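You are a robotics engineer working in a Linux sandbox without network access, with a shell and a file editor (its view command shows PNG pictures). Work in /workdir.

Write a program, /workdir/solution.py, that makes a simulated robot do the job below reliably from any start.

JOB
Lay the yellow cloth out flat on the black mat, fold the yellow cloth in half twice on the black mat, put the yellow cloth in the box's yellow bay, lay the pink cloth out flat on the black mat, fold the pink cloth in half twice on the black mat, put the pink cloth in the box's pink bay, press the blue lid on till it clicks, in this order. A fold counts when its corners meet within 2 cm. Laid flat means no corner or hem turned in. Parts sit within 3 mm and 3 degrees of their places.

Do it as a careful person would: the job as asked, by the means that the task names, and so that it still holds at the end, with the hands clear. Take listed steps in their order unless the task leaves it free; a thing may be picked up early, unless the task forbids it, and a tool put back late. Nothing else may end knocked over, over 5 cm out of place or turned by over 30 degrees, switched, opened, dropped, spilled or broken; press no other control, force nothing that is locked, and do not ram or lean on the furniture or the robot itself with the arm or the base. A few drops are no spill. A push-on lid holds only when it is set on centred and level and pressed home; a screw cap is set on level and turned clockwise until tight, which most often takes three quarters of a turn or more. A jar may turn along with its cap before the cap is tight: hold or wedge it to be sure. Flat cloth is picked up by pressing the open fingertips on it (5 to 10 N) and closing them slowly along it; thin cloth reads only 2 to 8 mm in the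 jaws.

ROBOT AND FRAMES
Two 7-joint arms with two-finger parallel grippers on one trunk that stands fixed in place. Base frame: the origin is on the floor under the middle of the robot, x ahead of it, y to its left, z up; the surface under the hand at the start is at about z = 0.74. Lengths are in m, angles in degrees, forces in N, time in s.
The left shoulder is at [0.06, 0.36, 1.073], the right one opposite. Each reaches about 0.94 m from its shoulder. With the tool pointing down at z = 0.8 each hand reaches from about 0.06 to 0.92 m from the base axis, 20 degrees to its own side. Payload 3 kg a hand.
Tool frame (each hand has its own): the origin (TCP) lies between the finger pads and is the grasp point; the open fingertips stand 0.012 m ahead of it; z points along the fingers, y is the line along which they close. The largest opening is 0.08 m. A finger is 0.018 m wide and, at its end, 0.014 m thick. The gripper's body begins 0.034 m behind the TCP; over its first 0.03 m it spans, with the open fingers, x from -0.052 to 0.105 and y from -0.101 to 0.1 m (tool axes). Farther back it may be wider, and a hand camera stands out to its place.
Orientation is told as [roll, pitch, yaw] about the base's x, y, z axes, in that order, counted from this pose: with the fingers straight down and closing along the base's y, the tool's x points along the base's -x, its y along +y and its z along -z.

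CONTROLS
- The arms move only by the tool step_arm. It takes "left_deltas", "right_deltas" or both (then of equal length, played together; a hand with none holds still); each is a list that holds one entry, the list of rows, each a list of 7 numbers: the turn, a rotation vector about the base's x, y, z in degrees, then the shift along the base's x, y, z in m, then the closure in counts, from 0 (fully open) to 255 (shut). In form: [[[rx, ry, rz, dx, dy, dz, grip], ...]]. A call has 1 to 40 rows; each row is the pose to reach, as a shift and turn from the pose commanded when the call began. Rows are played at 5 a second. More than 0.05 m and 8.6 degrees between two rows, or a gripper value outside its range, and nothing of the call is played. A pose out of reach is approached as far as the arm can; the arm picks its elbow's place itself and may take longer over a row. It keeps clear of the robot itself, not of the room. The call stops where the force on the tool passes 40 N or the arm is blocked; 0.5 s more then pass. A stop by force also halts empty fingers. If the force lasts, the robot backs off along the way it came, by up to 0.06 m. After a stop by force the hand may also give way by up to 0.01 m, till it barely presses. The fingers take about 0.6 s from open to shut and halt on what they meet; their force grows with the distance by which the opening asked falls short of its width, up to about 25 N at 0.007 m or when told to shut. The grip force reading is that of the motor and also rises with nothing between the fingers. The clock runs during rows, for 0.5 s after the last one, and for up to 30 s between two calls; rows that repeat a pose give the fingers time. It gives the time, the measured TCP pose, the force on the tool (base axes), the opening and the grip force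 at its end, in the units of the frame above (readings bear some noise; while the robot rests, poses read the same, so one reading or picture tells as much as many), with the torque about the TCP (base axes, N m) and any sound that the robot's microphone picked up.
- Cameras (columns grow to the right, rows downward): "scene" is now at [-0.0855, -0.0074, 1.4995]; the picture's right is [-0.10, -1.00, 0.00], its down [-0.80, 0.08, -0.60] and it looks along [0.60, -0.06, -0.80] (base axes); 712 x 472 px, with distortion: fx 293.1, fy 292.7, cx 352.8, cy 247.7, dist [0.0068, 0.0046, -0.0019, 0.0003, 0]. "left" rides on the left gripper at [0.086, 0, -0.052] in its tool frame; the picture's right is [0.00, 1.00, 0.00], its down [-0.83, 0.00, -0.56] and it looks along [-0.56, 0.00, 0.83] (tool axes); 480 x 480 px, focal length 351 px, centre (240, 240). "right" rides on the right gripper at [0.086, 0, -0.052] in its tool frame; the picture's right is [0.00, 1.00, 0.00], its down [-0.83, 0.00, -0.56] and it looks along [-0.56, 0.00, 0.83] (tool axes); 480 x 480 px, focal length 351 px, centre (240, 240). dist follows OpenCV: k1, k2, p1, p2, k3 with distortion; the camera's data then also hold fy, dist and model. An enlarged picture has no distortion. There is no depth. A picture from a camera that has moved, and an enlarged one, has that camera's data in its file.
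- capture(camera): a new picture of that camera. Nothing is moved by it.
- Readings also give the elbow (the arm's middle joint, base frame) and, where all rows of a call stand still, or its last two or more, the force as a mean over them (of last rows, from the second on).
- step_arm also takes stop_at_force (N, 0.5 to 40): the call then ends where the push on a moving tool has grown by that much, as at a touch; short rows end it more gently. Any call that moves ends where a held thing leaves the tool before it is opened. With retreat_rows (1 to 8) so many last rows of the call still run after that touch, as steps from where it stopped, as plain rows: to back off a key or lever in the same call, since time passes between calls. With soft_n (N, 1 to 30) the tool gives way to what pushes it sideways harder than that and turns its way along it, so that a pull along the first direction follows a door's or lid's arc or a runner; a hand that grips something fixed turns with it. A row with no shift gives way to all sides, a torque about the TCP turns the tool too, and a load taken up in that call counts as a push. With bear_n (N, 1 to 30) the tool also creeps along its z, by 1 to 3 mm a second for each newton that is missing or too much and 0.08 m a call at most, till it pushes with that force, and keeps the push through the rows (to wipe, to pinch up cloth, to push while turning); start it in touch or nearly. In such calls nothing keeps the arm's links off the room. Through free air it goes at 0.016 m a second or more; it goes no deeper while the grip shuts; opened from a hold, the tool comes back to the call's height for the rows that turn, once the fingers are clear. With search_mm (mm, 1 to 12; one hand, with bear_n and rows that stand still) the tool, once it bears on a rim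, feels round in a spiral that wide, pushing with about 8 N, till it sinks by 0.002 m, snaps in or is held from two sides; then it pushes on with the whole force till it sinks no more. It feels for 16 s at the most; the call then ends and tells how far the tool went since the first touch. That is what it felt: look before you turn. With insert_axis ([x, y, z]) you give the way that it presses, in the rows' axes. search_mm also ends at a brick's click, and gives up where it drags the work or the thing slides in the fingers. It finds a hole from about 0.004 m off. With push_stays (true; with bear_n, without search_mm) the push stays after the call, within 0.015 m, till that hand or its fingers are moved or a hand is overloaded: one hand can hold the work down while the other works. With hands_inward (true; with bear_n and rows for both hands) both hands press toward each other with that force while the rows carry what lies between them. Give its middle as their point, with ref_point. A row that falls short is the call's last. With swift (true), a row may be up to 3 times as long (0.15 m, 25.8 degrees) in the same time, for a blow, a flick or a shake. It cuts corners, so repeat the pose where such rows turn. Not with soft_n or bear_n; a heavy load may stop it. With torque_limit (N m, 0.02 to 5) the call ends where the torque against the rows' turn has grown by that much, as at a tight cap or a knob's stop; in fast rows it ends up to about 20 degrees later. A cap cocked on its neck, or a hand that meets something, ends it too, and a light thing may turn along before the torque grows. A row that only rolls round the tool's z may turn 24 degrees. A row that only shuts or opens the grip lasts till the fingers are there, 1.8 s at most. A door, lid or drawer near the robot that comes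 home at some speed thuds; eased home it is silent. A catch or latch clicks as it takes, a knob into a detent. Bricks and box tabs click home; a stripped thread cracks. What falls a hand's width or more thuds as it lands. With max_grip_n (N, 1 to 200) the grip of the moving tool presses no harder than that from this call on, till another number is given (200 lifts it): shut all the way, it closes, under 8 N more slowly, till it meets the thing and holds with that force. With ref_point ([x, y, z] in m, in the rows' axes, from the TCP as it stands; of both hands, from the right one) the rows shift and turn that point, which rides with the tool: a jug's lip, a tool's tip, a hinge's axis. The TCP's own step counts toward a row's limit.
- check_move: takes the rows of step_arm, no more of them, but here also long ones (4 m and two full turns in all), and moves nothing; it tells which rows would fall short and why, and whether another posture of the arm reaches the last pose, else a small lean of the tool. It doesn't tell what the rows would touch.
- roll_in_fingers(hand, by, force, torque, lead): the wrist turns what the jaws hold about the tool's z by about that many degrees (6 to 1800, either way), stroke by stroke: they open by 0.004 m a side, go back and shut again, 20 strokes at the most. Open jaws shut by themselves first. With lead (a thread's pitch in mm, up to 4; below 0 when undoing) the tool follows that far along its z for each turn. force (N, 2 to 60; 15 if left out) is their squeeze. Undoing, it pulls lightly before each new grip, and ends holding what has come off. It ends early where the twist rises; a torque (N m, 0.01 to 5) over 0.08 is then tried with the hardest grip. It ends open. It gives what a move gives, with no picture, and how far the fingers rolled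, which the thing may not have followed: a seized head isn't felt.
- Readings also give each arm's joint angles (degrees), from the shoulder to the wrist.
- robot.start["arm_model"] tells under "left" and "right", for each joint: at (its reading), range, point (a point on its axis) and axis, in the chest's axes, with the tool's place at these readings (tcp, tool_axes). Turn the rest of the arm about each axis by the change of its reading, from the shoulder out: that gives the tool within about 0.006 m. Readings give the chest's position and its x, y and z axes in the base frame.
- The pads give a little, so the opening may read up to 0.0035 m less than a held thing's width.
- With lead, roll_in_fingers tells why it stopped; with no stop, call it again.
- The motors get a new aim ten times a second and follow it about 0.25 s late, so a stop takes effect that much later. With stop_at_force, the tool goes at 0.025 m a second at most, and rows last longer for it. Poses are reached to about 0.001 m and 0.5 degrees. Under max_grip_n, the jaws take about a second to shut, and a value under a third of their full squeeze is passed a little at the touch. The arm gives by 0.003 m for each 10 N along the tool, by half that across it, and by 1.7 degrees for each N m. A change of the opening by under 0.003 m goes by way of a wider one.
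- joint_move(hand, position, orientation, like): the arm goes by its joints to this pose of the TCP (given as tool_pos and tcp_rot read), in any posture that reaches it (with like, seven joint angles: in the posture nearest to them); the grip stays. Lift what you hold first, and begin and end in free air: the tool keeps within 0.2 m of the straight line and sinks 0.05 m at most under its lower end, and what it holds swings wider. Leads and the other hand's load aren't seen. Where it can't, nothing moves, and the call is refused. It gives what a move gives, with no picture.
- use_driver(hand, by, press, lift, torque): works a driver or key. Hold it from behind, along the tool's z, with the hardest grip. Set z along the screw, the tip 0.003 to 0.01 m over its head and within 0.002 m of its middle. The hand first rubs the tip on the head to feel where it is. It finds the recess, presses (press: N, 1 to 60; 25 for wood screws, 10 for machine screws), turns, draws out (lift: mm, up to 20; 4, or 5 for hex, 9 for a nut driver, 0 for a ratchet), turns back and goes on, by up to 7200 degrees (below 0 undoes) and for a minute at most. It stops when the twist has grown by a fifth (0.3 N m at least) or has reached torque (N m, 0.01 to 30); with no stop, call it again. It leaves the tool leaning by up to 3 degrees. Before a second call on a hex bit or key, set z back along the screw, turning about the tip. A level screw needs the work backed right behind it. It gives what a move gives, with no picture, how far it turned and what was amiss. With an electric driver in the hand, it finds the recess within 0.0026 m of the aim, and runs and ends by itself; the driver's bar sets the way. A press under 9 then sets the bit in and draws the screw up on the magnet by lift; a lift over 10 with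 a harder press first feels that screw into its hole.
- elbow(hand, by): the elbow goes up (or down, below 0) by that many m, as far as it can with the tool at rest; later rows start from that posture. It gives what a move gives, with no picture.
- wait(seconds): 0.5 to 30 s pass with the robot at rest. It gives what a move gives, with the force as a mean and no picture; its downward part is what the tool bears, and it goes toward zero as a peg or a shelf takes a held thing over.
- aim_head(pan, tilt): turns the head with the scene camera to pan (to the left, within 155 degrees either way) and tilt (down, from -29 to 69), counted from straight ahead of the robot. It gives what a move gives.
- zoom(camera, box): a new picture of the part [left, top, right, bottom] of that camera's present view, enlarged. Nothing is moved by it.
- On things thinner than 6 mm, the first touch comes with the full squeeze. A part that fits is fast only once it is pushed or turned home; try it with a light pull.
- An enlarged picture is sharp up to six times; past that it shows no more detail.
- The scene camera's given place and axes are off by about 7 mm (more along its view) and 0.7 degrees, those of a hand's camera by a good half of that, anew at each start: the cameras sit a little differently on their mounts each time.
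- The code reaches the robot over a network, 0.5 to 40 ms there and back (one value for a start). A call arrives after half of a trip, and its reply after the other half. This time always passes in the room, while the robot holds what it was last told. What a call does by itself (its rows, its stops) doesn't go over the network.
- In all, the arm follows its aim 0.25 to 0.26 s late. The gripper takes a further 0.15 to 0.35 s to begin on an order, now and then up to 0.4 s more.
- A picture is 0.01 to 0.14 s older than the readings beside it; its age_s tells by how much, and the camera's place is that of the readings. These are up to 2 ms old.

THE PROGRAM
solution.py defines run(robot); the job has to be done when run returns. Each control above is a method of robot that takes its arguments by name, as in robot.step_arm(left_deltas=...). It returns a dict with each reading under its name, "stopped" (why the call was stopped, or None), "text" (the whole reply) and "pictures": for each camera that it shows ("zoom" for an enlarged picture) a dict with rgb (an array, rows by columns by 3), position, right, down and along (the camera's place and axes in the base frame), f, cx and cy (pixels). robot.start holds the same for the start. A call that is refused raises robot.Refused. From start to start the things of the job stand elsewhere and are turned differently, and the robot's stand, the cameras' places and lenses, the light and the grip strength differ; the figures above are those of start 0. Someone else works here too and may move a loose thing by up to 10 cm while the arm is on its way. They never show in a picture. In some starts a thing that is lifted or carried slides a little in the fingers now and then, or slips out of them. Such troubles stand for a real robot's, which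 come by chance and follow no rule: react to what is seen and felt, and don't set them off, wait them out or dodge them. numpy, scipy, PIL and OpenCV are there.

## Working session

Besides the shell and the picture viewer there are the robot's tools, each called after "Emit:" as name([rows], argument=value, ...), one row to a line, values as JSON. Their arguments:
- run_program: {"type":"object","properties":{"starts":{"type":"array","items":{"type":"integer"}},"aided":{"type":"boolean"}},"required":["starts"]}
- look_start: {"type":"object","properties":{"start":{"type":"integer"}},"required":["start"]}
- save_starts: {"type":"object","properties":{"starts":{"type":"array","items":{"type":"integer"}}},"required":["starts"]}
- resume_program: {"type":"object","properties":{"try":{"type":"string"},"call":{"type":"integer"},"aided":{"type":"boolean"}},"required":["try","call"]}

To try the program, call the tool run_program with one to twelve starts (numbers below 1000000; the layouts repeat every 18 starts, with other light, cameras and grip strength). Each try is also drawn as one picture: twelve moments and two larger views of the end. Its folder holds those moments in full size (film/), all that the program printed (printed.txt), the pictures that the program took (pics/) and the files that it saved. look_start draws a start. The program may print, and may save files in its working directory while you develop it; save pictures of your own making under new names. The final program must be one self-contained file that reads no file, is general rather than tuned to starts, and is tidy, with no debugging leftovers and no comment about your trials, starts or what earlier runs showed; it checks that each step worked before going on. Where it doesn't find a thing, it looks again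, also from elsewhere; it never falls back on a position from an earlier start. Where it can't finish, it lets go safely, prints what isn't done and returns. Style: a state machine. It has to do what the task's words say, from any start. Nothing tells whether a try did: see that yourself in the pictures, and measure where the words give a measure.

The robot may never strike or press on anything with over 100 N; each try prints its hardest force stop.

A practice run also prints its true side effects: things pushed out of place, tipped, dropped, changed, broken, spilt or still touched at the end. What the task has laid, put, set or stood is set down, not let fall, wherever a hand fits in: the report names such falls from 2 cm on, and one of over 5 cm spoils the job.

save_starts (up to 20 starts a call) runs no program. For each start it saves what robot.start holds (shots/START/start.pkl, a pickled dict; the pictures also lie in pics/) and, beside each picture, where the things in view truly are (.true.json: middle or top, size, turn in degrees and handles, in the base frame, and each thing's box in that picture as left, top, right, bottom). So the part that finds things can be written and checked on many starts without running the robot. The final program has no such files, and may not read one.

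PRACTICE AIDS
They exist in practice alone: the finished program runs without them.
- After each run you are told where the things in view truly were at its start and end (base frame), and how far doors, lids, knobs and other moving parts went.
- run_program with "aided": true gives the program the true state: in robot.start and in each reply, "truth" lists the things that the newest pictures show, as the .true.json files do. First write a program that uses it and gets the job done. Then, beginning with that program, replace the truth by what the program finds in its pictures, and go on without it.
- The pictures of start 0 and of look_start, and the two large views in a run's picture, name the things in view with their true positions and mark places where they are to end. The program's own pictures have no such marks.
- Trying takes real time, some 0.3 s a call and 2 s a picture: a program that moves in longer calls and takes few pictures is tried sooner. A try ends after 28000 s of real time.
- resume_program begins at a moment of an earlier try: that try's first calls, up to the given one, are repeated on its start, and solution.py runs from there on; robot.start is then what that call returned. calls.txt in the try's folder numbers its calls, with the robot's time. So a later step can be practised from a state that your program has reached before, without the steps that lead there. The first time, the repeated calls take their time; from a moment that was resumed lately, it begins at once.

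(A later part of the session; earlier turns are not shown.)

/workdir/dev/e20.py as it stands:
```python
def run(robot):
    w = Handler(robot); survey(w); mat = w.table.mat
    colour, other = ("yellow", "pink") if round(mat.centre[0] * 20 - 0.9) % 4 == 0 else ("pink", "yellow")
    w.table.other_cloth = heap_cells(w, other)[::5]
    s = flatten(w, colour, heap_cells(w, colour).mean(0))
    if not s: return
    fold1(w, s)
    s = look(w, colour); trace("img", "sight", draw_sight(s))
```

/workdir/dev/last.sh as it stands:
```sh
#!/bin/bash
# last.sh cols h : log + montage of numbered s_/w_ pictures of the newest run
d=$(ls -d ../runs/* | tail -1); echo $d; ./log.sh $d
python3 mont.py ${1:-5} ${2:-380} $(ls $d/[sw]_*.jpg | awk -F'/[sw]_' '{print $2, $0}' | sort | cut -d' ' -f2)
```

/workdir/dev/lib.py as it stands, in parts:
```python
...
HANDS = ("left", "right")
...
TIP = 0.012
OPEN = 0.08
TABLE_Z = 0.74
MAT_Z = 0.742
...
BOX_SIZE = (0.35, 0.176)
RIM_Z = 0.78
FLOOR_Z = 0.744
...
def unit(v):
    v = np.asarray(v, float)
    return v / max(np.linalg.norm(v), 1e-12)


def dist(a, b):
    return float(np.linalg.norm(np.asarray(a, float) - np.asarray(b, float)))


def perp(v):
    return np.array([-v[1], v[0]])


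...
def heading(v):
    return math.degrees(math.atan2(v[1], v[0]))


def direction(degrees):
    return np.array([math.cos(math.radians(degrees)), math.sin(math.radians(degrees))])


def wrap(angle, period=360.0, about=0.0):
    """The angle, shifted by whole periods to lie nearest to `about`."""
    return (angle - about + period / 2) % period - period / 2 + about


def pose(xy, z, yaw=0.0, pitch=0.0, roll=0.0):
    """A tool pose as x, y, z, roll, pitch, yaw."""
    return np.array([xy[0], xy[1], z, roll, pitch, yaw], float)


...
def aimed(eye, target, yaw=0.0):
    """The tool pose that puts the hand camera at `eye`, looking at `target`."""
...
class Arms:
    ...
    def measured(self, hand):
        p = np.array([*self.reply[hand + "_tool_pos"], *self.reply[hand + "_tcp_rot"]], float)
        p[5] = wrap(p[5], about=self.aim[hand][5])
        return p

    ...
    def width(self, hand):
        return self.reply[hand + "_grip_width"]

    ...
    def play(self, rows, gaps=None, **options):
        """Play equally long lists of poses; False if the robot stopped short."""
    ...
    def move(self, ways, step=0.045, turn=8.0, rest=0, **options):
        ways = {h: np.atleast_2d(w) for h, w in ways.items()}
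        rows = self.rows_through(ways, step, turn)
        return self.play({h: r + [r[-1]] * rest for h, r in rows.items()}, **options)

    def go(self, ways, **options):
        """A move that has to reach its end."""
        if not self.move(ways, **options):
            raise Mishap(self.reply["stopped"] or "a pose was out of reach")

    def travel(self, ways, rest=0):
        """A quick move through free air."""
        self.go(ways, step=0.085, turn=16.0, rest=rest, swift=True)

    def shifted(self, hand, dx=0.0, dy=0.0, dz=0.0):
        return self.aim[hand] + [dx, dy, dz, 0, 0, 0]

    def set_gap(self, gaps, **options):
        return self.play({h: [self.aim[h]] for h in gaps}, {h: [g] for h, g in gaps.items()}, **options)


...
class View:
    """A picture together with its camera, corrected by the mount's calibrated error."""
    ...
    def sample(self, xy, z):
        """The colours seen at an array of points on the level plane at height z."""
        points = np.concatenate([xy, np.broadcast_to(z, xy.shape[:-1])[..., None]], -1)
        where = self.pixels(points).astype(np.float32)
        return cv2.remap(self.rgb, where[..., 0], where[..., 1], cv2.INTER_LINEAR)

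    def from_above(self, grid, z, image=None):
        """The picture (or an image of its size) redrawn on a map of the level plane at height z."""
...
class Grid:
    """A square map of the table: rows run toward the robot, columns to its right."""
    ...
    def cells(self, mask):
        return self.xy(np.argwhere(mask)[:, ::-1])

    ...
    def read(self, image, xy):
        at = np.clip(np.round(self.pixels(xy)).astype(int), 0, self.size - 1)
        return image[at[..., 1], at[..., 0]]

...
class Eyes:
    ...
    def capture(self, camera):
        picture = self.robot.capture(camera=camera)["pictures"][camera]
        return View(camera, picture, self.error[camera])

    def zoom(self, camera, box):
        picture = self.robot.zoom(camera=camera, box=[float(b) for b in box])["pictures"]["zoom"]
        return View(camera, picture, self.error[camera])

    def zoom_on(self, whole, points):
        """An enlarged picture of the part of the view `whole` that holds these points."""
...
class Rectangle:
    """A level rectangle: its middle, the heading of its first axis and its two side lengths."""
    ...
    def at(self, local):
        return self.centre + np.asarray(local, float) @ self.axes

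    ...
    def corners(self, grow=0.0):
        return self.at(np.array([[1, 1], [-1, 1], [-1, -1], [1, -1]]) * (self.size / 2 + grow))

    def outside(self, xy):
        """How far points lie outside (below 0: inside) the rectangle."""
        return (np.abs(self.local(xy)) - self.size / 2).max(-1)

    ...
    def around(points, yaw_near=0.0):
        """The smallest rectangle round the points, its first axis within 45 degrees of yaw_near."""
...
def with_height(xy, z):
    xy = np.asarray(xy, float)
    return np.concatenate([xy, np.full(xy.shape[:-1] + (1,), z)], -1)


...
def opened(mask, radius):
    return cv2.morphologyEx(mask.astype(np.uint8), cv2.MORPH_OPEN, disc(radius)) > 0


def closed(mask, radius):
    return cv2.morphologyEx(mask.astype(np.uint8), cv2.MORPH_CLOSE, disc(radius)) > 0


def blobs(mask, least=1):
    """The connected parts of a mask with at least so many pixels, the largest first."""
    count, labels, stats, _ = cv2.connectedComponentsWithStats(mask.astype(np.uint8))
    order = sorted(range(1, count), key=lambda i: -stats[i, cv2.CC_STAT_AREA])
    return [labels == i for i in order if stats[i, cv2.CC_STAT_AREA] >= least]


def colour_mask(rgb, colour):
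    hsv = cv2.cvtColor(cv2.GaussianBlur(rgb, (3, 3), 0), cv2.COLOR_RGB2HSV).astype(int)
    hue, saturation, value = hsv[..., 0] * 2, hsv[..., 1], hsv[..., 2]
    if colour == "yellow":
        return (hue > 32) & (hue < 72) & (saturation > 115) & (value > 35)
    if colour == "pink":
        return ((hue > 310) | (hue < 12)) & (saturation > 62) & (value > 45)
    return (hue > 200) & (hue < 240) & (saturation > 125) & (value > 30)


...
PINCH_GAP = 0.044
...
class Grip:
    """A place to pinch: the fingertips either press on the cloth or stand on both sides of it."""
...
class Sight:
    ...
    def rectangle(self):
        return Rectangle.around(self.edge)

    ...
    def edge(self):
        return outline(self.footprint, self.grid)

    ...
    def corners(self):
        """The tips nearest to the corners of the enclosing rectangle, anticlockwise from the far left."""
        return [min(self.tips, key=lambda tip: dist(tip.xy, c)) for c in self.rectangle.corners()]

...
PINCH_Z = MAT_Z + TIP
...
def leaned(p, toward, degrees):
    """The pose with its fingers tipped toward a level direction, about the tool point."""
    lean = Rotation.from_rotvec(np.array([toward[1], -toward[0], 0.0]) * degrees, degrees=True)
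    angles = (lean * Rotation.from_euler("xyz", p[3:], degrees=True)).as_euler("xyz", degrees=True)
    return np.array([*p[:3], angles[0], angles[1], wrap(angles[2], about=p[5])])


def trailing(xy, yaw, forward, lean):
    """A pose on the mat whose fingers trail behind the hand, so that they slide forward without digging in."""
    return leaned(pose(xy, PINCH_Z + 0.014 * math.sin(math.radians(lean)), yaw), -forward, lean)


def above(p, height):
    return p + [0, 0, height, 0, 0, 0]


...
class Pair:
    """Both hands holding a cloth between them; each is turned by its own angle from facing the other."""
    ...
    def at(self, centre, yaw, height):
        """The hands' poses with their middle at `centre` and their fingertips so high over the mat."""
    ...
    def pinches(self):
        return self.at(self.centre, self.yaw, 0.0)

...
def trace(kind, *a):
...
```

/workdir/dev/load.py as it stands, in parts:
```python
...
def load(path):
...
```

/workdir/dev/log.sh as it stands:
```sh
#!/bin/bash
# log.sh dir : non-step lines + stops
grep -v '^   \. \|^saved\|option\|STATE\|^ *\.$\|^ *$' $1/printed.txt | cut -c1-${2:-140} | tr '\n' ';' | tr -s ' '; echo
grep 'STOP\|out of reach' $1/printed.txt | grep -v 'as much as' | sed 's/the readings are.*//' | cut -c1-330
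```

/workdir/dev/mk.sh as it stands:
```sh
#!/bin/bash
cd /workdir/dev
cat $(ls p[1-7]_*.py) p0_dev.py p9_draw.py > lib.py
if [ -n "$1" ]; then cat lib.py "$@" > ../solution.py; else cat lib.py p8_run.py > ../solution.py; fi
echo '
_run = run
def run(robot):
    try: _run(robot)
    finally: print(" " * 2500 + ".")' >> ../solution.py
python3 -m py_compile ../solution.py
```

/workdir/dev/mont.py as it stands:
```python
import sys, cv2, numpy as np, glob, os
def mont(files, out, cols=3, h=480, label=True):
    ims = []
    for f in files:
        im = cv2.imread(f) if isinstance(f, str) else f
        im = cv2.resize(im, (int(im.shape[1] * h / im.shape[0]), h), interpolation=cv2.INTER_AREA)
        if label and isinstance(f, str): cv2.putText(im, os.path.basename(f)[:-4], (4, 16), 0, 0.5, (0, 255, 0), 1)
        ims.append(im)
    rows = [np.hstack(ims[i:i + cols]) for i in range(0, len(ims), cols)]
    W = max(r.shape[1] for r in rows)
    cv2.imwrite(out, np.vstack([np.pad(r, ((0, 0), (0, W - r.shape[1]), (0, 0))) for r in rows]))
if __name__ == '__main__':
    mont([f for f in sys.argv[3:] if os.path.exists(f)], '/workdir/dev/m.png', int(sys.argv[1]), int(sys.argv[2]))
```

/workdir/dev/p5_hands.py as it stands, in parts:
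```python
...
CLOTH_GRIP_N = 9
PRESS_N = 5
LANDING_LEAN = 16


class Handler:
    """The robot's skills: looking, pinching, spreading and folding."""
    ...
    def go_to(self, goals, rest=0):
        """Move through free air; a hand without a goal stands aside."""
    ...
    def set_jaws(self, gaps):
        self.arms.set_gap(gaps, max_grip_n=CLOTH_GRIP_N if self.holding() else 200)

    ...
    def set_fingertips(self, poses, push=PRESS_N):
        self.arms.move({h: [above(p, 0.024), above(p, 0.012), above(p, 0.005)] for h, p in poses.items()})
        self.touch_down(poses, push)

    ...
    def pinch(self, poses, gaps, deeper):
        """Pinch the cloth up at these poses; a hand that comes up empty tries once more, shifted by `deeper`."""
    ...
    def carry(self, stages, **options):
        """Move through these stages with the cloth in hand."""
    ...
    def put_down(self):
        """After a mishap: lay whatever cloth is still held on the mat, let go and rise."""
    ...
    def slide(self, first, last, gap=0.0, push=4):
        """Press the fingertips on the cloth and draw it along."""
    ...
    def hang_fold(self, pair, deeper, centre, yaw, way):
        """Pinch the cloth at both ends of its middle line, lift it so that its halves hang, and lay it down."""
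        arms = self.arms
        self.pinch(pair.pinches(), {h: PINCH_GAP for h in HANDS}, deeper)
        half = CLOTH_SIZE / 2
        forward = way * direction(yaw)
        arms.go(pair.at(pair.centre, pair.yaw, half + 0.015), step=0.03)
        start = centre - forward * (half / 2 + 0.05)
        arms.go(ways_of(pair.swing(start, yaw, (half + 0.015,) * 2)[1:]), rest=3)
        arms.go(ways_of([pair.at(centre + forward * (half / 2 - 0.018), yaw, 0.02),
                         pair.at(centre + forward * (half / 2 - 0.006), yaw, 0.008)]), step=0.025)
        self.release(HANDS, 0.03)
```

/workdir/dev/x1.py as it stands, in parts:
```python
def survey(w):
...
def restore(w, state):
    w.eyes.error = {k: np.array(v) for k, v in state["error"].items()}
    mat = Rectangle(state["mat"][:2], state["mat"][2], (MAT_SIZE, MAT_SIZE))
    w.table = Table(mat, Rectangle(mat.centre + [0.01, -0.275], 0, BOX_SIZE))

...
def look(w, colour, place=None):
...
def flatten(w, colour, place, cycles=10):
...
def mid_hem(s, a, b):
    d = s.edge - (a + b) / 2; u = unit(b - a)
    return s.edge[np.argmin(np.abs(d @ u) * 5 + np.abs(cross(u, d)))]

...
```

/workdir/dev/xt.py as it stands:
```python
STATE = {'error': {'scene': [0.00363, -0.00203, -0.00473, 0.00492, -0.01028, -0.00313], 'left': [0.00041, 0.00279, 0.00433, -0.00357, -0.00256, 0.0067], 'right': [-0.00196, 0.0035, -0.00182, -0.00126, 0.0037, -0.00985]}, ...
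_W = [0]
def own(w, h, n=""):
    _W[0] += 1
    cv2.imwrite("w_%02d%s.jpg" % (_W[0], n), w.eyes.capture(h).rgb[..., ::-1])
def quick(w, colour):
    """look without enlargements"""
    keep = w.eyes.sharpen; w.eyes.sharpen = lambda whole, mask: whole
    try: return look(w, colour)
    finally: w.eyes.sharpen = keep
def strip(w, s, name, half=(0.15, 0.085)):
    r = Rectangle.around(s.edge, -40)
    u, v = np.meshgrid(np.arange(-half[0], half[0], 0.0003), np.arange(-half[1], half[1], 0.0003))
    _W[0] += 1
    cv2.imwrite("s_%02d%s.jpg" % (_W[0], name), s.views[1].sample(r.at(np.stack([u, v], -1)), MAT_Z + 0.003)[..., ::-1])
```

View /workdir/dev/m.png

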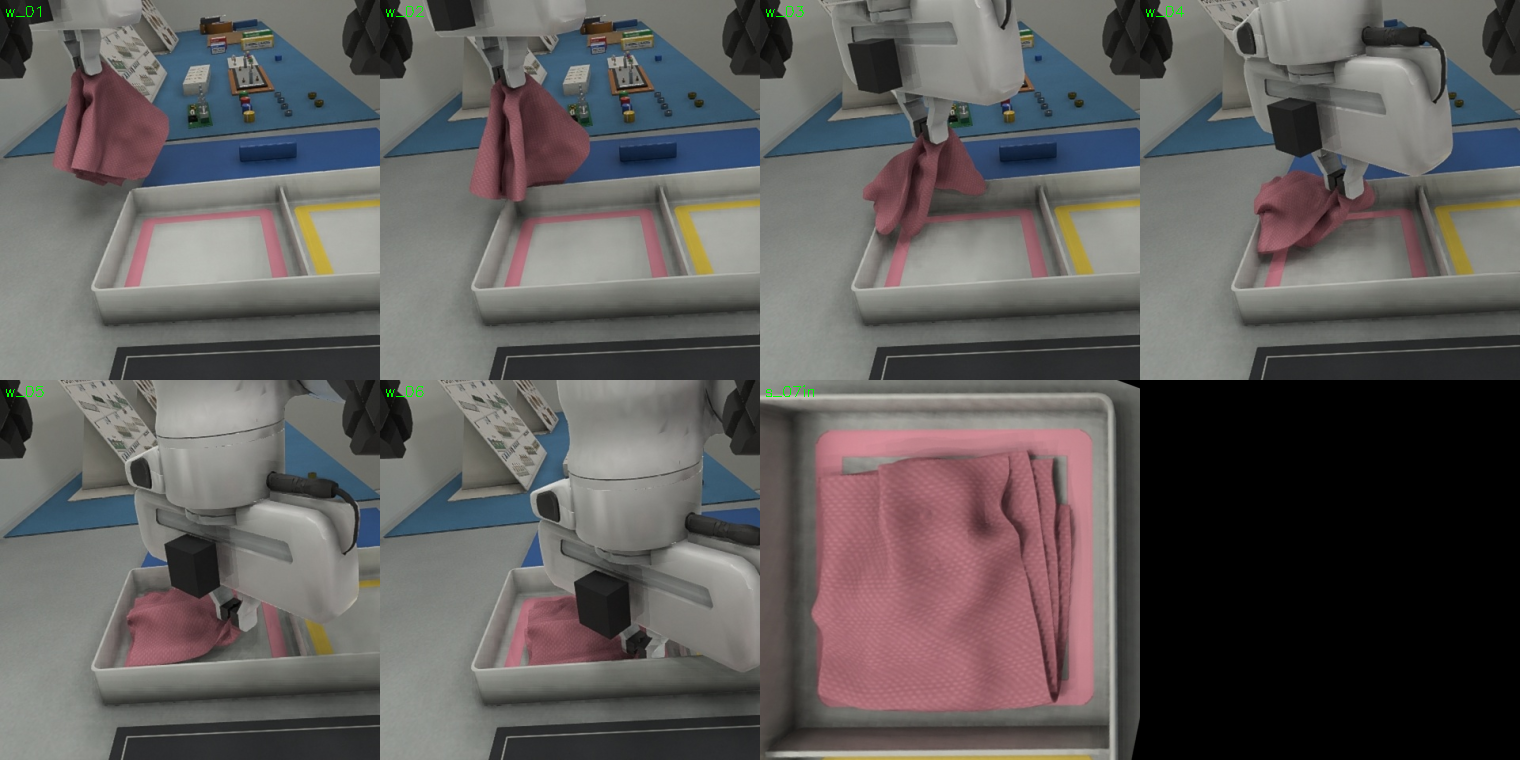

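```bash
cd /workdir/dev; python3 - <<'E'
import json
L=[]
for s in range(18):
    t={o['name']:o for o in json.load(open(f'../shots/{s}/pics/000_scene.true.json'))}
    m=t['black mat']['top']; b=t['grey wipe box']; l=t['blue lid']
    L.append("%d:(%.3f,%.2f) box%+.3f,%+.3f,%d lid%+.3f,%+.3f,%d"%(s,m[0],m[1],b['centre'][0]-m[0],b['centre'][1]-m[1],b['yaw'],l['centre'][0]-b['centre'][0],l['centre'][1]-b['centre'][1],(l['yaw']+180)%180-90))
print("\n".join(L))
E
cat > x2.py <<'E'

def near_view(w, name, target, z=0.76, half=0.1):
    _W[0] += 1
    v = w.eyes.zoom_on(w.scene, with_height(Rectangle(target, 0, (2 * half, 2 * half)).corners(), z))
    cv2.imwrite("s_%02d%s.jpg" % (_W[0], name), v.rgb[..., ::-1])

def square(w, s, name, k=0):
    _W[0] += 1; cv2.imwrite("s_%02d%s.jpg" % (_W[0], name), s.views[k].from_above(Grid(s.centre, 0.1, 0.0003), MAT_Z + 0.004)[..., ::-1])

def strip(w, s, name, half=(0.15, 0.085)):
    r = Rectangle.around(s.edge, -40)
    u, v = np.meshgrid(np.arange(-half[0], half[0], 0.0003), np.arange(half[1], -half[1], -0.0003))
    _W[0] += 1
    cv2.imwrite("s_%02d%s.jpg" % (_W[0], name), s.views[0].sample(r.at(np.stack([u, v], -1)), MAT_Z + 0.003)[..., ::-1])

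def bay_view(w, bay, off):
    h = "right"; w.arms.gap[h] = OPEN
    w.go_to({h: aimed([min(bay[0] + off[0], 0.68), bay[1] + off[1], 1.0], [*bay, MAT_Z])}, rest=2)
    whole = w.eyes.capture(h); v = w.eyes.zoom_on(whole, with_height(Rectangle(bay, 0, (0.19, 0.19)).corners(), 0.76))
    _W[0] += 1; cv2.imwrite("s_%02din.jpg" % _W[0], v.from_above(Grid(bay, 0.1, 0.0003), 0.75)[..., ::-1])

def scoop(w, edge, out, yaw, reach=0.025, clear=0.005, roll=3.0, push=6, steps=6):
    arms = w.arms; gap = reach + clear; h = "right"
    p = leaned(pose(edge - out * (reach - clear) / 2, PINCH_Z + 0.004, yaw), -out, roll)
    w.set_jaws({h: gap}); w.go_to({h: above(p, 0.07)}); w.set_fingertips({h: p}, push)
    gaps = np.linspace(gap, 0, steps + 1)[1:]; start = arms.aim[h].copy()
    for _ in range(3):
        left = [g for g in gaps if g < arms.width(h) - 0.002] or [0.0]
        if arms.play({h: [start + [*(-out * (gap - g) / 2), 0, 0, 0, 0] for g in left]}, {h: left}, bear_n=push, max_grip_n=2 * CLOTH_GRIP_N): break
    arms.play({h: [arms.aim[h]] * 2})
    print("scooped", arms.width(h))

def fold1(w, s):
    cs = [t.xy for t in s.corners]
    l, r = mid_hem(s, cs[0], cs[1]), mid_hem(s, cs[2], cs[3]); u = unit(l - r)
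    pair = Pair({"left": Grip(l - u * 0.012), "right": Grip(r + u * 0.012)})
    w.hang_fold(pair, {"left": -u * 0.004, "right": u * 0.004}, w.table.mat.centre, 50, -1)

def middle_ends(s):
    r = Rectangle.around(s.edge, -40); cs = [min(s.tips, key=lambda t: dist(t.xy, c)).xy for c in r.corners()]
    return mid_hem(s, cs[0], cs[1]), mid_hem(s, cs[2], cs[3])

def notch(w, s, depth):
    hem, spine = middle_ends(s); u = unit(spine - hem)
    yaw = wrap(heading(-u) - 90) - 90
    w.slide({"left": trailing(hem + u * 0.004, yaw, u, 10)}, {"left": trailing(hem + u * (0.004 + depth), yaw, u, 10)}, gap=FOLD_GAP)

def fold2(w, s, inset=0.006):
    hem, spine = middle_ends(s); u = unit(spine - hem)
    pair = Pair({"right": Grip(spine - u * 0.012), "left": Grip(hem + u * inset)}, lean=15)
    print("span", pair.span, pair.yaw, "width", dist(spine, hem))
    w.hang_fold(pair, {"right": -u * 0.003, "left": u * 0.002}, w.table.mat.centre + [0, 0.01], -45, 1)

def stow(w, s, bay, go, reach=0.028, film=True):
    arms = w.arms; h = "right"; r = Rectangle.around(s.edge, -45)
    out = unit(r.corners()[3] - r.centre); edge = s.edge[np.argmax(s.edge @ out)]
    yaw0 = wrap(heading(out) + 90, 180, 0)
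    scoop(w, edge, out, yaw0, reach)
    yaw = yaw0 + wrap(heading(go) - heading(out)); floor = FLOOR_Z + TIP
    for along, height in [(-0.17, 0.046), (-0.09, 0.046), (-0.04, 0.044), (0.01, 0.035), (0.045, 0.022), (0.075, 0.01)]:
        w.carry([{h: pose(bay + go * along, floor + height, yaw)}], step=0.02)
        if film: near_view(w, "", bay - go * 0.07, 0.77, 0.13)
    arms.set_gap({h: 0.02})
    arms.move({h: [arms.shifted(h, *(go * 0.004), 0.012), arms.shifted(h, *(go * 0.008), 0.04), arms.shifted(h, *(go * 0.008), 0.08)]})
    bay_view(w, bay, -go * 0.1)
E
python3 - <<'E'
s=open('p5_hands.py').read()
s=s.replace("self.pinch(pair.pinches(), {h: PINCH_GAP for h in HANDS}, deeper)","self.pinch(pair.pinches(), {h: FOLD_GAP for h in HANDS}, deeper)").replace("PRESS_N = 5\n","PRESS_N = 5\nFOLD_GAP = 0.034\n")
open('p5_hands.py','w').write(s)
E
cat > e25.py <<'E'

def run(robot):
    w = Handler(robot); restore(w, STATE); arms = w.arms
    w.scene = w.eyes.capture("scene")
    s = flatten(w, "pink", None)
    fold1(w, s); s = look(w, "pink"); strip(w, s, "a")
    notch(w, s, 0.012); s = look(w, "pink"); strip(w, s, "b")
    try: fold2(w, s)
    except Mishap as e: print("MISHAP", e); w.put_down()
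    s = look(w, "pink"); square(w, s, "c")
    if s.rectangle.size.max() < 0.148: stow(w, s, w.table.box.at([0.0875, 0]), unit([1, -1]))
E
./mk.sh x1.py xt.py x2.py e25.py
```

```text
Traceback (most recent call last):
  File "<stdin>", line 4, in <module>
TypeError: string indices must be integers, not 'str'
```

Emit:
resume_program(try="031_start1", call=231)

```text
start 1: the program ran to its end; ended at 367 s after 91 calls; force stops 0; side effects: none; picture: runs/038_start1/film.png
truly, at the start (base frame, m): yellow cloth middle [0.449, 0.402, 0.761]; black mat top [0.545, 0.07, 0.742], turned -90.0 degrees; box's yellow bay top [0.467, -0.205, 0.744], turned -90.0 degrees; pink cloth middle [0.72, 0.404, 0.755]; box's pink bay top [0.642, -0.205, 0.744], turned -90.0 degrees; blue lid middle [0.555, -0.412, 0.757], turned -93.0 degrees; grey wipe box middle [0.555, -0.205, 0.76], turned -90.0 degrees; folded work t-shirt middle [0.575, 0.728, 0.769], turned -89.0 degrees; folded work t-shirt middle [0.571, 0.718, 0.749], turned -91.0 degrees
truly, at the end (base frame, m): yellow cloth middle [0.449, 0.402, 0.761]; black mat top [0.545, 0.07, 0.742], turned -90.0 degrees; box's yellow bay top [0.467, -0.205, 0.744], turned -90.0 degrees; pink cloth middle [0.665, -0.202, 0.751]; box's pink bay top [0.642, -0.205, 0.744], turned -90.0 degrees; blue lid middle [0.555, -0.412, 0.757], turned -93.0 degrees; grey wipe box middle [0.555, -0.205, 0.76], turned -90.0 degrees; folded work t-shirt middle [0.575, 0.728, 0.769], turned -89.0 degrees; folded work t-shirt middle [0.571, 0.718, 0.749], turned -91.0 degrees
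                                                                                                                                                                                                                                                                                                                                                                                                                                                                                                                                                                                                                                                                                                                                                                                                                                                                                                                                                                                                                                                                                                                                                                                                                                                                                                                                                                                                                                                                                                                                                                                                                                                                                                                                                                                                                                                                                                                                                                                                                                                                                                                                                                                                                                                                                                                                                                                                                                                                                                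                                                                                                  .
```

```bash
cd /workdir/dev; ./last.sh 4 340
```

```text
../runs/038_start1
 area 0.0646 [0.258 0.255] 1 fill 0.98 [3, 5, 3, 5] [0.96, 0.96, 0.67, 0.96] t 267; flaw stray 3.1 uneven 4.1 least 249.5 skew 2.8 off -18.5;FLAT 0;widths [0.0025, 0.0028];lifted [0.0025, 0.0028]; area 0.0323 [0.259 0.126] -40 fill 0.988 [3, 2, 2, 1] [0.83, 0.76, 0.94, 0.92] t 295; area 0.0324 [0.258 0.129] -41 fill 0.975 [2, 6, 2, 1] [0.33, 0.68, 0.92, 0.93] t 310;span 0.10781784966328228 -41.0336276468947 width 0.12581784966328224;widths [0.0041, 0.0041];lifted [0.0041, 0.0025]; area 0.0154 [0.128 0.127] -43 fill 0.942 [6, 5, 1, 13] [0.37, 0.43, 0.88, 0.13] t 340;scooped 0.0037;
```

View /workdir/dev/m.png

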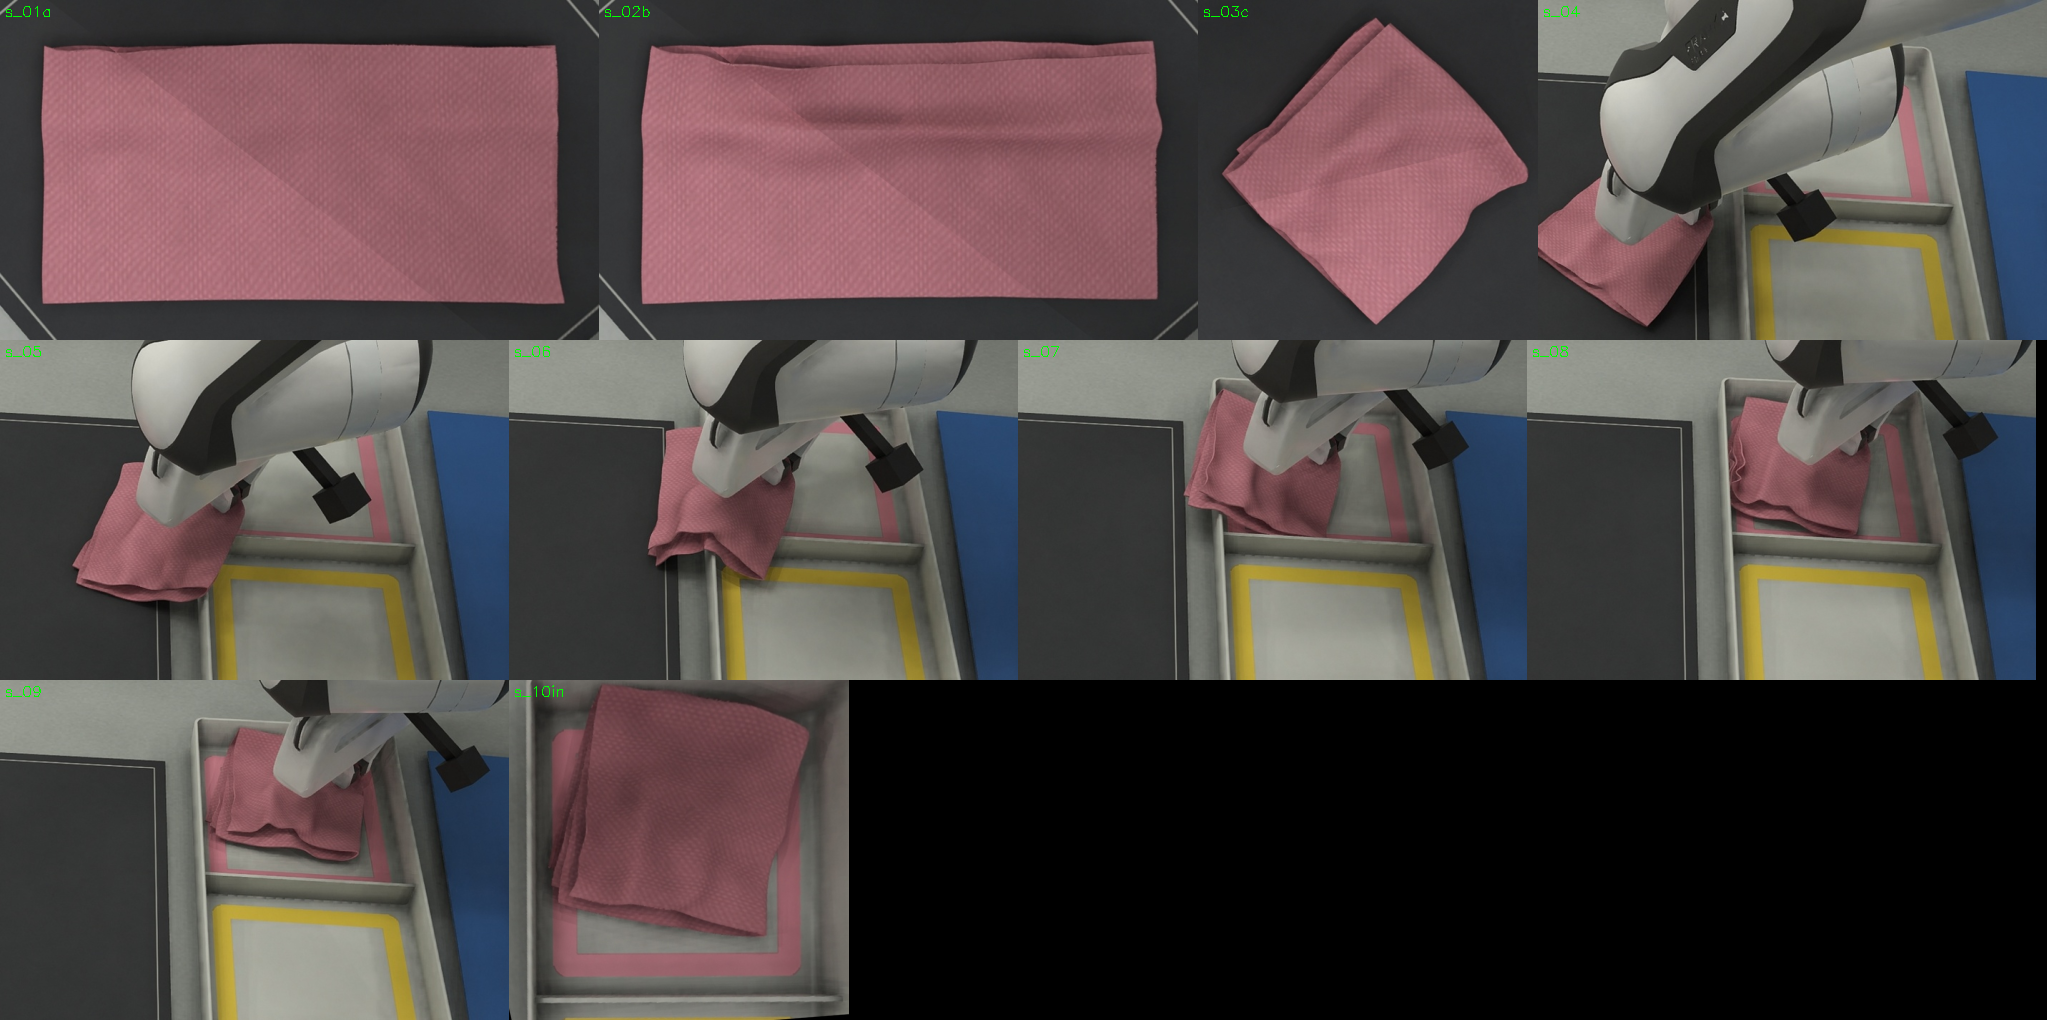

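```bash
cd /workdir/dev; python3 - <<'E'
import json, pickle, numpy as np, cv2
from lib import *
L=[]
for s in range(18):
    j=json.load(open(f'../shots/{s}/pics/000_scene.true.json'))
    t={o['name']:o for o in j['things']}
    m=t['black mat']['top']; b=t['grey wipe box']; l=t['blue lid']
    st=pickle.load(open(f'../shots/{s}/start.pkl','rb'))
    v=View('scene',st['pictures']['scene'],np.zeros(6))
    r=Rectangle(l['centre'][:2],l['yaw']+90,(0.3,0.12))
    def hsv(pts,z):
        c=v.sample(pts[None],z); h=cv2.cvtColor(c,cv2.COLOR_RGB2HSV)[0].astype(int); return np.median(h,0)*[2,1,1]
    g=np.stack(np.meshgrid(np.linspace(-.14,.14,9),np.linspace(-.06,.06,5)),-1).reshape(-1,2)
    print("%d:(%.3f,%.2f) box%+.3f,%+.3f,%d lid%+.3f,%+.3f,%d"%(s,m[0],m[1],b['centre'][0]-m[0],b['centre'][1]-m[1],b['yaw'],l['centre'][0]-b['centre'][0],l['centre'][1]-b['centre'][1],(l['yaw']+180)%180-90), hsv(r.at(g),0.752), hsv(g*[0.6,0.3]+[m[0]+0.15,m[1]-0.67],0.742), hsv(g*.6+t['folded work t-shirt']['centre'][:2],0.78))
E
```

```text
0:(0.445,0.02) box+0.010,-0.275,-90 lid+0.036,-0.224,3 [214. 148. 139.] [200. 118. 145.] [202.  67. 175.]
1:(0.545,0.07) box+0.010,-0.275,-90 lid+0.000,-0.207,-3 [214. 158. 105.] [202. 123. 104.] [202.  67. 166.]Traceback (most recent call last):
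  File "<stdin>", line 14, in <module>
KeyError: 'folded work t-shirt'
```

```bash
cd /workdir/dev; python3 - <<'E'
import json, pickle, numpy as np, cv2
from lib import *
from mont import mont
ims=[]
for s in range(18):
    j=json.load(open(f'../shots/{s}/pics/000_scene.true.json'))
    t={o['name']:o for o in j['things']}
    m=t['black mat']['top']; b=t.get('grey wipe box'); l=t.get('blue lid')
    st=pickle.load(open(f'../shots/{s}/start.pkl','rb'))
    v=View('scene',st['pictures']['scene'],np.zeros(6))
    if s%3==2: ims.append(v.from_above(Grid((0.55,-0.3),0.45,0.003),0.75)[...,::-1].copy())
    if not (b and l): print(s,m,list(t)); continue
    r=Rectangle(l['centre'][:2],l['yaw']+90,(0.3,0.12))
    def hsv(pts,z):
        c=v.sample(pts[None],z); h=cv2.cvtColor(c,cv2.COLOR_RGB2HSV)[0].astype(int); return (np.median(h,0)*[2,1,1]).astype(int)
    g=np.stack(np.meshgrid(np.linspace(-.14,.14,9),np.linspace(-.06,.06,5)),-1).reshape(-1,2)
    print("%d:(%.3f,%.2f) box%+.3f,%+.3f,%d lid%+.3f,%+.3f,%d"%(s,m[0],m[1],b['centre'][0]-m[0],b['centre'][1]-m[1],b['yaw'],l['centre'][0]-b['centre'][0],l['centre'][1]-b['centre'][1],(l['yaw']+180)%180-90), hsv(r.at(g),0.752), hsv(g*[0.6,0.3]+[m[0]+0.15,m[1]-0.67],0.742))
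mont(ims,'m.png',6,300)
E
```

```text
0:(0.445,0.02) box+0.010,-0.275,-90 lid+0.036,-0.224,3 [214 148 139] [200 118 145]
1:(0.545,0.07) box+0.010,-0.275,-90 lid+0.000,-0.207,-3 [214 158 105] [202 123 104]
2:(0.495,0.02) box+0.010,-0.275,-90 lid+0.092,-0.213,-4 [214 149 123] [198 112 126]
3:(0.595,-0.03) box+0.010,-0.275,-90 lid+0.010,-0.241,-11 [214 159 136] [202 125 138]
4:(0.645,0.07) box+0.010,-0.275,-90 lid+0.088,-0.207,5 [216 153 125] [204 114 124]
5:(0.545,0.02) box+0.010,-0.275,-90 lid+0.008,-0.235,-4 [214 161 107] [202 102  92]
6:(0.645,0.07) box+0.010,-0.275,-90 lid+0.066,-0.238,1 [216 164 168] [204 129 166]
7:(0.545,0.07) box+0.010,-0.275,-90 lid+0.035,-0.210,-1 [216 156 100] [204 120  96]
8:(0.545,-0.03) box+0.010,-0.275,-90 lid-0.003,-0.238,14 [216 160 163] [204 127 163]
9:(0.645,0.07) box+0.010,-0.275,-90 lid+0.000,-0.238,10 [216 169 161] [206 138 157]
10:(0.595,0.07) box+0.010,-0.275,-90 lid+0.017,-0.253,-13 [216 151 137] [204 117 135]
11:(0.645,0.12) box+0.010,-0.275,-90 lid+0.010,-0.214,6 [216 180 111] [206 151 107]
12:(0.645,0.02) box+0.010,-0.275,-90 lid+0.030,-0.210,1 [216 151 118] [202 110 117]
13:(0.545,0.07) box+0.010,-0.275,-90 lid+0.025,-0.215,0 [218 148 103] [206 112  96]
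14:(0.645,0.02) box+0.010,-0.275,-90 lid+0.085,-0.216,-9 [216 159 127] [204 124 121]
15:(0.595,0.07) box+0.010,-0.275,-90 lid+0.009,-0.206,5 [214 162  98] [204 128  92]
16:(0.495,0.12) box+0.010,-0.275,-90 lid+0.040,-0.226,10 [214 137  83] [198  93  73]
17:(0.445,0.07) box+0.010,-0.275,-90 lid+0.049,-0.211,-5 [216 170 142] [206 141 142]
```

View /workdir/dev/m.png

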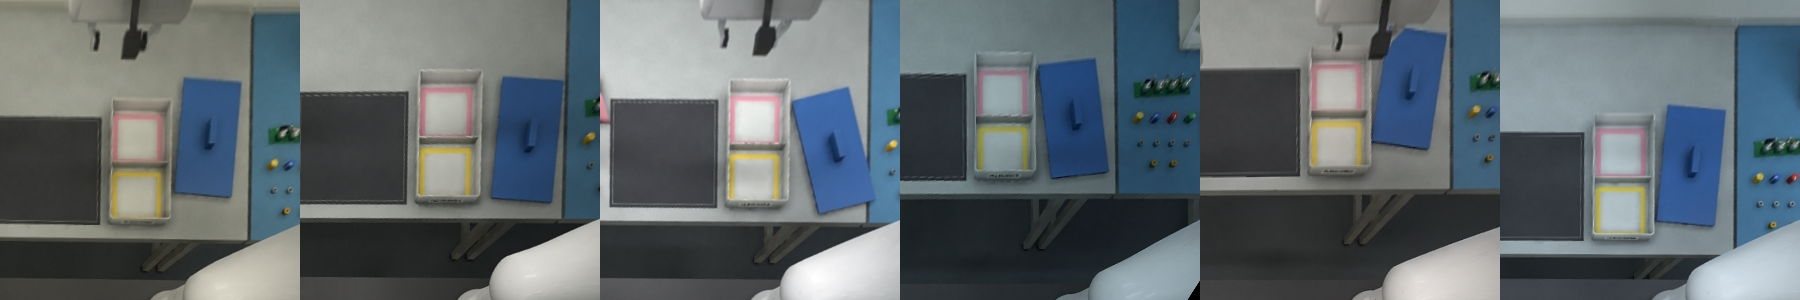

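```bash
cd /workdir/dev; cat > p3_box.py <<'E'


# ---------------------------------------------------------------- seeing the box and the lid

BAY_PLACE = {"yellow": -0.0875, "pink": 0.0875}
BAY_SIZE = 0.167
FRAME_SIZE = 0.146
PLATE_TOP = 0.012


def bay_of(box, colour):
    return Rectangle(box.at([BAY_PLACE[colour], 0.0]), box.yaw, (BAY_SIZE, BAY_SIZE))


def spot_box(view):
    """Roughly where the yellow and the pink frame on the box's floor are, or None."""
    grid, stencil = Grid((0.55, -0.15), 0.55, 0.004), Grid((0, 0), 0.202, 0.004)
    rgb = view.from_above(grid, FLOOR_Z)
    masks = {colour: colour_mask(rgb, colour, 0.6).astype(np.float32) for colour in BAY_PLACE}
    best, found = 0.25, None
    for yaw in range(-180, 180, 5):
        scores = []
        for colour, mask in masks.items():
            beyond = bay_of(Rectangle((0, 0), yaw, BOX_SIZE), colour).outside(stencil.points) + (BAY_SIZE - FRAME_SIZE) / 2
            frame, wall = (beyond < 0) & (beyond > -0.014), (beyond > 0.004) & (beyond < 0.02)
            scores.append(cv2.filter2D(mask, -1, (frame / frame.sum() - wall / wall.sum()).astype(np.float32)))
        score = np.sqrt(np.prod(np.maximum(scores, 0), 0))
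        if score.max() > best:
            best, found = score.max(), Rectangle(grid.cells(score == score.max())[0], yaw, BOX_SIZE)
    trace("spot", float(best))  # DEV
    return found


def spot_lid(view):
    """Roughly where the deep blue lid lies, or None."""
    grid = Grid((0.55, -0.25), 0.55, 0.003)
    hsv = cv2.cvtColor(cv2.GaussianBlur(view.from_above(grid, TABLE_Z + 0.025), (5, 5), 0), cv2.COLOR_RGB2HSV_FULL)
    hue = hsv[..., 0] * 360.0 / 256
    for least in (210, 207, 213, 204, 216, 200, 220):
        for blob in blobs(opened(closed((hue > least) & (hue < 245) & (hsv[..., 1] > 100), 1), 5), 4500):
            lid = Rectangle.around(grid.cells(blob))
            if lid.size[0] < lid.size[1]:
                lid = Rectangle(lid.centre, wrap(lid.yaw + 90, 180), lid.size[::-1])
            if np.abs(lid.size - BOX_SIZE).max() < 0.04:
                return Rectangle(lid.centre, lid.yaw, BOX_SIZE)
    return None


def bright_line(profiles):
    grey = ndimage.gaussian_filter1d(np.log(profiles.sum(2) + 10), 3.0, axis=1)
    return grey - np.maximum(np.roll(grey, 16, 1), np.roll(grey, -16, 1))


def end_of_blue(profiles):
    blueness = np.log(profiles[..., 2] + 10) - np.log(profiles[..., :2].mean(2) + 10)
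    return -8 * ndimage.gaussian_filter1d(blueness, 3.0, axis=1, order=1)


def fit_outline(view, guess, z, strength, reaches):
    """The rectangle at height z on whose sides `strength` peaks, or None if too little of it shows."""
    shape = guess
    for reach in reaches:
        offsets = np.arange(-reach - 0.005, reach + 0.005, 0.00025)
        points, sides = [], []
        for side in range(4):
            out = direction(shape.yaw + 90 * side)
            along = np.linspace(-0.44, 0.44, 24) * shape.size[1 - side % 2]
            rows = (shape.centre + out * (shape.size[side % 2] / 2 + offsets)[None, :, None]
                    + perp(out) * along[:, None, None])
            profiles = np.mean([view.sample(rows + perp(out) * s, z) for s in (-0.002, 0.0, 0.002)], 0)
            for row, peaks in zip(rows[:, 20:-20], strength(profiles)[:, 20:-20]):
                if peaks.max() > 0.02:
                    points.append(row[np.argmax(peaks)])
                    sides.append(side)
        points, sides = np.reshape(points, (-1, 2)), np.array(sides, int)

        def misfit(x):
            local = Rectangle(x[:2], math.degrees(x[2]), x[3:]).local(points)[np.arange(len(sides)), sides % 2]
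            return np.concatenate([np.where(sides < 2, local, -local) - x[3 + sides % 2] / 2,
                                   (x[3:] - guess.size) / 10]) / 0.0005

        x = np.array([*shape.centre, math.radians(shape.yaw), *shape.size])
        for loss in ("soft_l1", "cauchy"):
            x = optimize.least_squares(misfit, x, loss=loss, x_scale=0.001).x
        shape = Rectangle(x[:2], math.degrees(x[2]), x[3:])
    fitting = np.bincount(sides[np.abs(misfit(x)[:-2]) < 2], minlength=4)
    trace("outline", shape.centre, shape.yaw, shape.size, fitting)  # DEV
    return shape if fitting.min() >= 6 else None
E
python3 - <<'E'
s=open('p1_core.py').read()
s=s.replace('def colour_mask(rgb, colour):','def colour_mask(rgb, colour, fullness=1.0):').replace('(saturation > 115)','(saturation > 115 * fullness)').replace('''    if colour == "pink":
        return ((hue > 310) | (hue < 12)) & (saturation > 62) & (value > 45)
    return (hue > 200) & (hue < 240) & (saturation > 125) & (value > 30)''','''    return ((hue > 310) | (hue < 12)) & (saturation > 62 * fullness) & (value > 45)''')
open('p1_core.py','w').write(s)
E
./mk.sh x1.py e20.py; python3 - <<'E'
import json, pickle, numpy as np, cv2, time
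import lib; from lib import *; from load import *
T={}
for s in range(18):
    t=T[s]={o['name']:o for o in json.load(open(f'../shots/{s}/pics/000_scene.true.json'))['things']}
    b=t['grey wipe box']; l=t['blue lid']
    v=View('scene',pickle.load(open(f'../shots/{s}/start.pkl','rb'))['pictures']['scene'],np.zeros(6))
    lib.trace=lambda k,*a: print(round(a[0],2),end=' ')
    t0=time.time(); B=spot_box(v); L=spot_lid(v)
    print(s, B and (np.round((B.centre-b['centre'][:2])*1000), B.yaw), L and (np.round((L.centre-l['centre'][:2])*1000), round(wrap(L.yaw-l['yaw']-90,180),1)), round(time.time()-t0,1))
lib.trace=lambda k,*a: print('  ',*[np.round(x,4) for x in a])
for s in (3,5,16):
    d=load(f'../runs/007_start{s}/01_box.pkl'); print(s,T[s]['grey wipe box']['centre'],T[s]['blue lid']['centre'],T[s]['blue lid']['yaw'])
    for v in (d['whole'],):
        B=spot_box(v); fit_outline(v,B,RIM_Z,bright_line,(0.014,0.004))
        L=spot_lid(v)
        for z in (0.748,0.756): L and fit_outline(v,L,z,end_of_blue,(0.02,0.004))
E
```

```text
0.74 0 (array([-25.,   5.]), 0.0) (array([-36.,  23.]), 1.1) 1.8
0.74 1 (array([-9., -5.]), 0.0) (array([-23.,   9.]), 0.1) 1.7
0.7 2 (array([-3., -7.]), 0.0) (array([-23.,   4.]), -0.9) 1.8
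0.63 3 (array([21.,  7.]), 0.0) (array([ 2., 13.]), 1.0) 1.7
0.75 4 (array([-9., -5.]), 0.0) (array([-34.,   8.]), -0.2) 1.8
0.62 5 (array([ 27., -35.]), 0.0) (array([  5., -32.]), -1.5) 1.8
0.64 6 (array([-13.,   3.]), 0.0) (array([-31.,  14.]), 0.4) 1.7
0.79 7 (array([-5.,  7.]), 0.0) (array([-28.,  17.]), -0.4) 1.8
0.7 8 (array([ 3., -9.]), 0.0) (array([-17.,  -0.]), -0.3) 1.8
0.39 9 (array([ 83., 583.]), 0.0) (array([ 5., -2.]), -0.4) 1.8
0.71 10 (array([ 5., -1.]), 0.0) (array([-20.,   6.]), -0.8) 1.8
0.5 11 (array([-17.,  -3.]), 0.0) (array([-35.,   7.]), 0.9) 1.9
0.67 12 (array([  3., -11.]), 0.0) (array([-24.,  -1.]), -1.0) 1.8
0.78 13 (array([  7., -21.]), 0.0) (array([-15., -15.]), 0.0) 1.7
0.74 14 (array([-1., -7.]), 0.0) (array([-21.,   4.]), 0.3) 1.8
0.68 15 (array([-11.,  -9.]), 0.0) (array([-29.,   1.]), -0.0) 1.7
0.73 16 (array([13.,  1.]), 0.0) (array([-3., 11.]), 0.9) 1.8
0.62 17 (array([ 3., -9.]), 0.0) (array([-13.,   2.]), -0.6) 1.9
3 [0.605, -0.305, 0.76] [0.615, -0.546, 0.757] -101.0
   0.8561
   [ 0.6042 -0.2979] 0.1177 [0.3461 0.1872] [17 22 23 24]
   [ 0.6146 -0.5464] -10.4152 [0.3507 0.1771] [12 24 24 20]
   [ 0.6138 -0.5433] -10.4182 [0.3436 0.1735] [12 24 24 20]
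5 [0.555, -0.255, 0.76] [0.563, -0.49, 0.757] 86.0
   0.8806
   [ 0.5558 -0.2561] -0.4029 [0.3379 0.1678] [20 21 24 15]
   [ 0.5626 -0.4868] -4.5001 [0.3437 0.1737] [11 24 24 24]
   [ 0.5623 -0.484 ] -4.4952 [0.3367 0.1702] [11 24 24 24]
16 [0.505, -0.155, 0.76] [0.545, -0.381, 0.757] 100.0
   0.9208
   [ 0.504  -0.1527] 0.2246 [0.3432 0.1646] [23 21 24 19]
   [ 0.5448 -0.3802] 10.6578 [0.3479 0.1751] [24 24 24 17]
   [ 0.5438 -0.3777] 10.6512 [0.3408 0.1716] [24 24 24 17]
```

```bash
cd /workdir/dev; cat > e28.py <<'E'

def over(w, shape, z, height=0.36):
    c = shape.centre
    p = aimed([min(c[0], 0.66), c[1], z + height], [*c, z], wrap(shape.yaw, 180))
    w.arms.gap["right"] = OPEN
    w.go_to({"right": p}, rest=2)
    return w.eyes.capture("right")

def run(robot):
    w = Handler(robot); survey(w); arms = w.arms; h = "right"
    box, lid = spot_box(w.scene), spot_lid(w.scene)
    v = over(w, box, RIM_Z); fine = w.eyes.zoom_on(v, with_height(box.corners(0.02), RIM_Z))
    b = fit_outline(fine, box, RIM_Z, bright_line, (0.014, 0.004))
    u = over(w, lid, 0.746); lid = fit_outline(u, spot_lid(u), 0.746, end_of_blue, (0.02, 0.004))
    trace("save", "box", dict(whole=v, fine=fine, lid=u, scene=w.scene))
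    box = Rectangle(w.table.mat.centre + [0.01, -0.275], 0, BOX_SIZE)
    p = pose(lid.centre, 0.765, wrap(lid.yaw, 180))
    arms.set_gap({h: 0.06}, max_grip_n=200); w.go_to({h: above(p, 0.06)}); own(w, h, "hover")
    arms.move({h: above(p, -0.012)}, step=0.01, stop_at_force=3)
    print("touch", arms.measured(h))
    arms.move({h: arms.shifted(h, dz=0.003)}); z0 = arms.aim[h][2]
    arms.set_gap({h: 0.0}); arms.play({h: [arms.aim[h]] * 2})
    arms.move({h: arms.shifted(h, dz=0.07)}, step=0.02, rest=3); own(w, h, "lifted")
    q = pose(box.centre, z0 + 0.04, 0)
    arms.go({h: [above(q, 0.03), above(q, 0.012)]}, step=0.03, rest=3)
    arms.travel({"left": aimed([box.centre[0] - 0.1, box.centre[1] + 0.30, 0.90], [*box.centre, 0.79], -90)}, rest=2)
    def side(n):
        _W[0] += 1; cv2.imwrite("w_%02d%s.jpg" % (_W[0], n), w.eyes.zoom("left", [20, 20, 460, 460]).rgb[::-1, ::-1, ::-1])
    side("over")
    arms.move({h: above(q, -0.02)}, step=0.005, stop_at_force=6); side("on")
    for n in (10, 20, 30):
        arms.play({h: [arms.aim[h]] * 6}, bear_n=n); print(n, arms.reply["text"][-300:])
    side("pressed")
    arms.set_gap({h: 0.05}); arms.move({h: arms.shifted(h, dz=0.06)})
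    u = over(w, box, RIM_Z); own(w, h, "end")
    for z in (0.78, 0.786): fit_outline(u, box, z, end_of_blue, (0.02, 0.004))
E
./mk.sh x1.py xt.py e28.py
```

```text
(no output)
```

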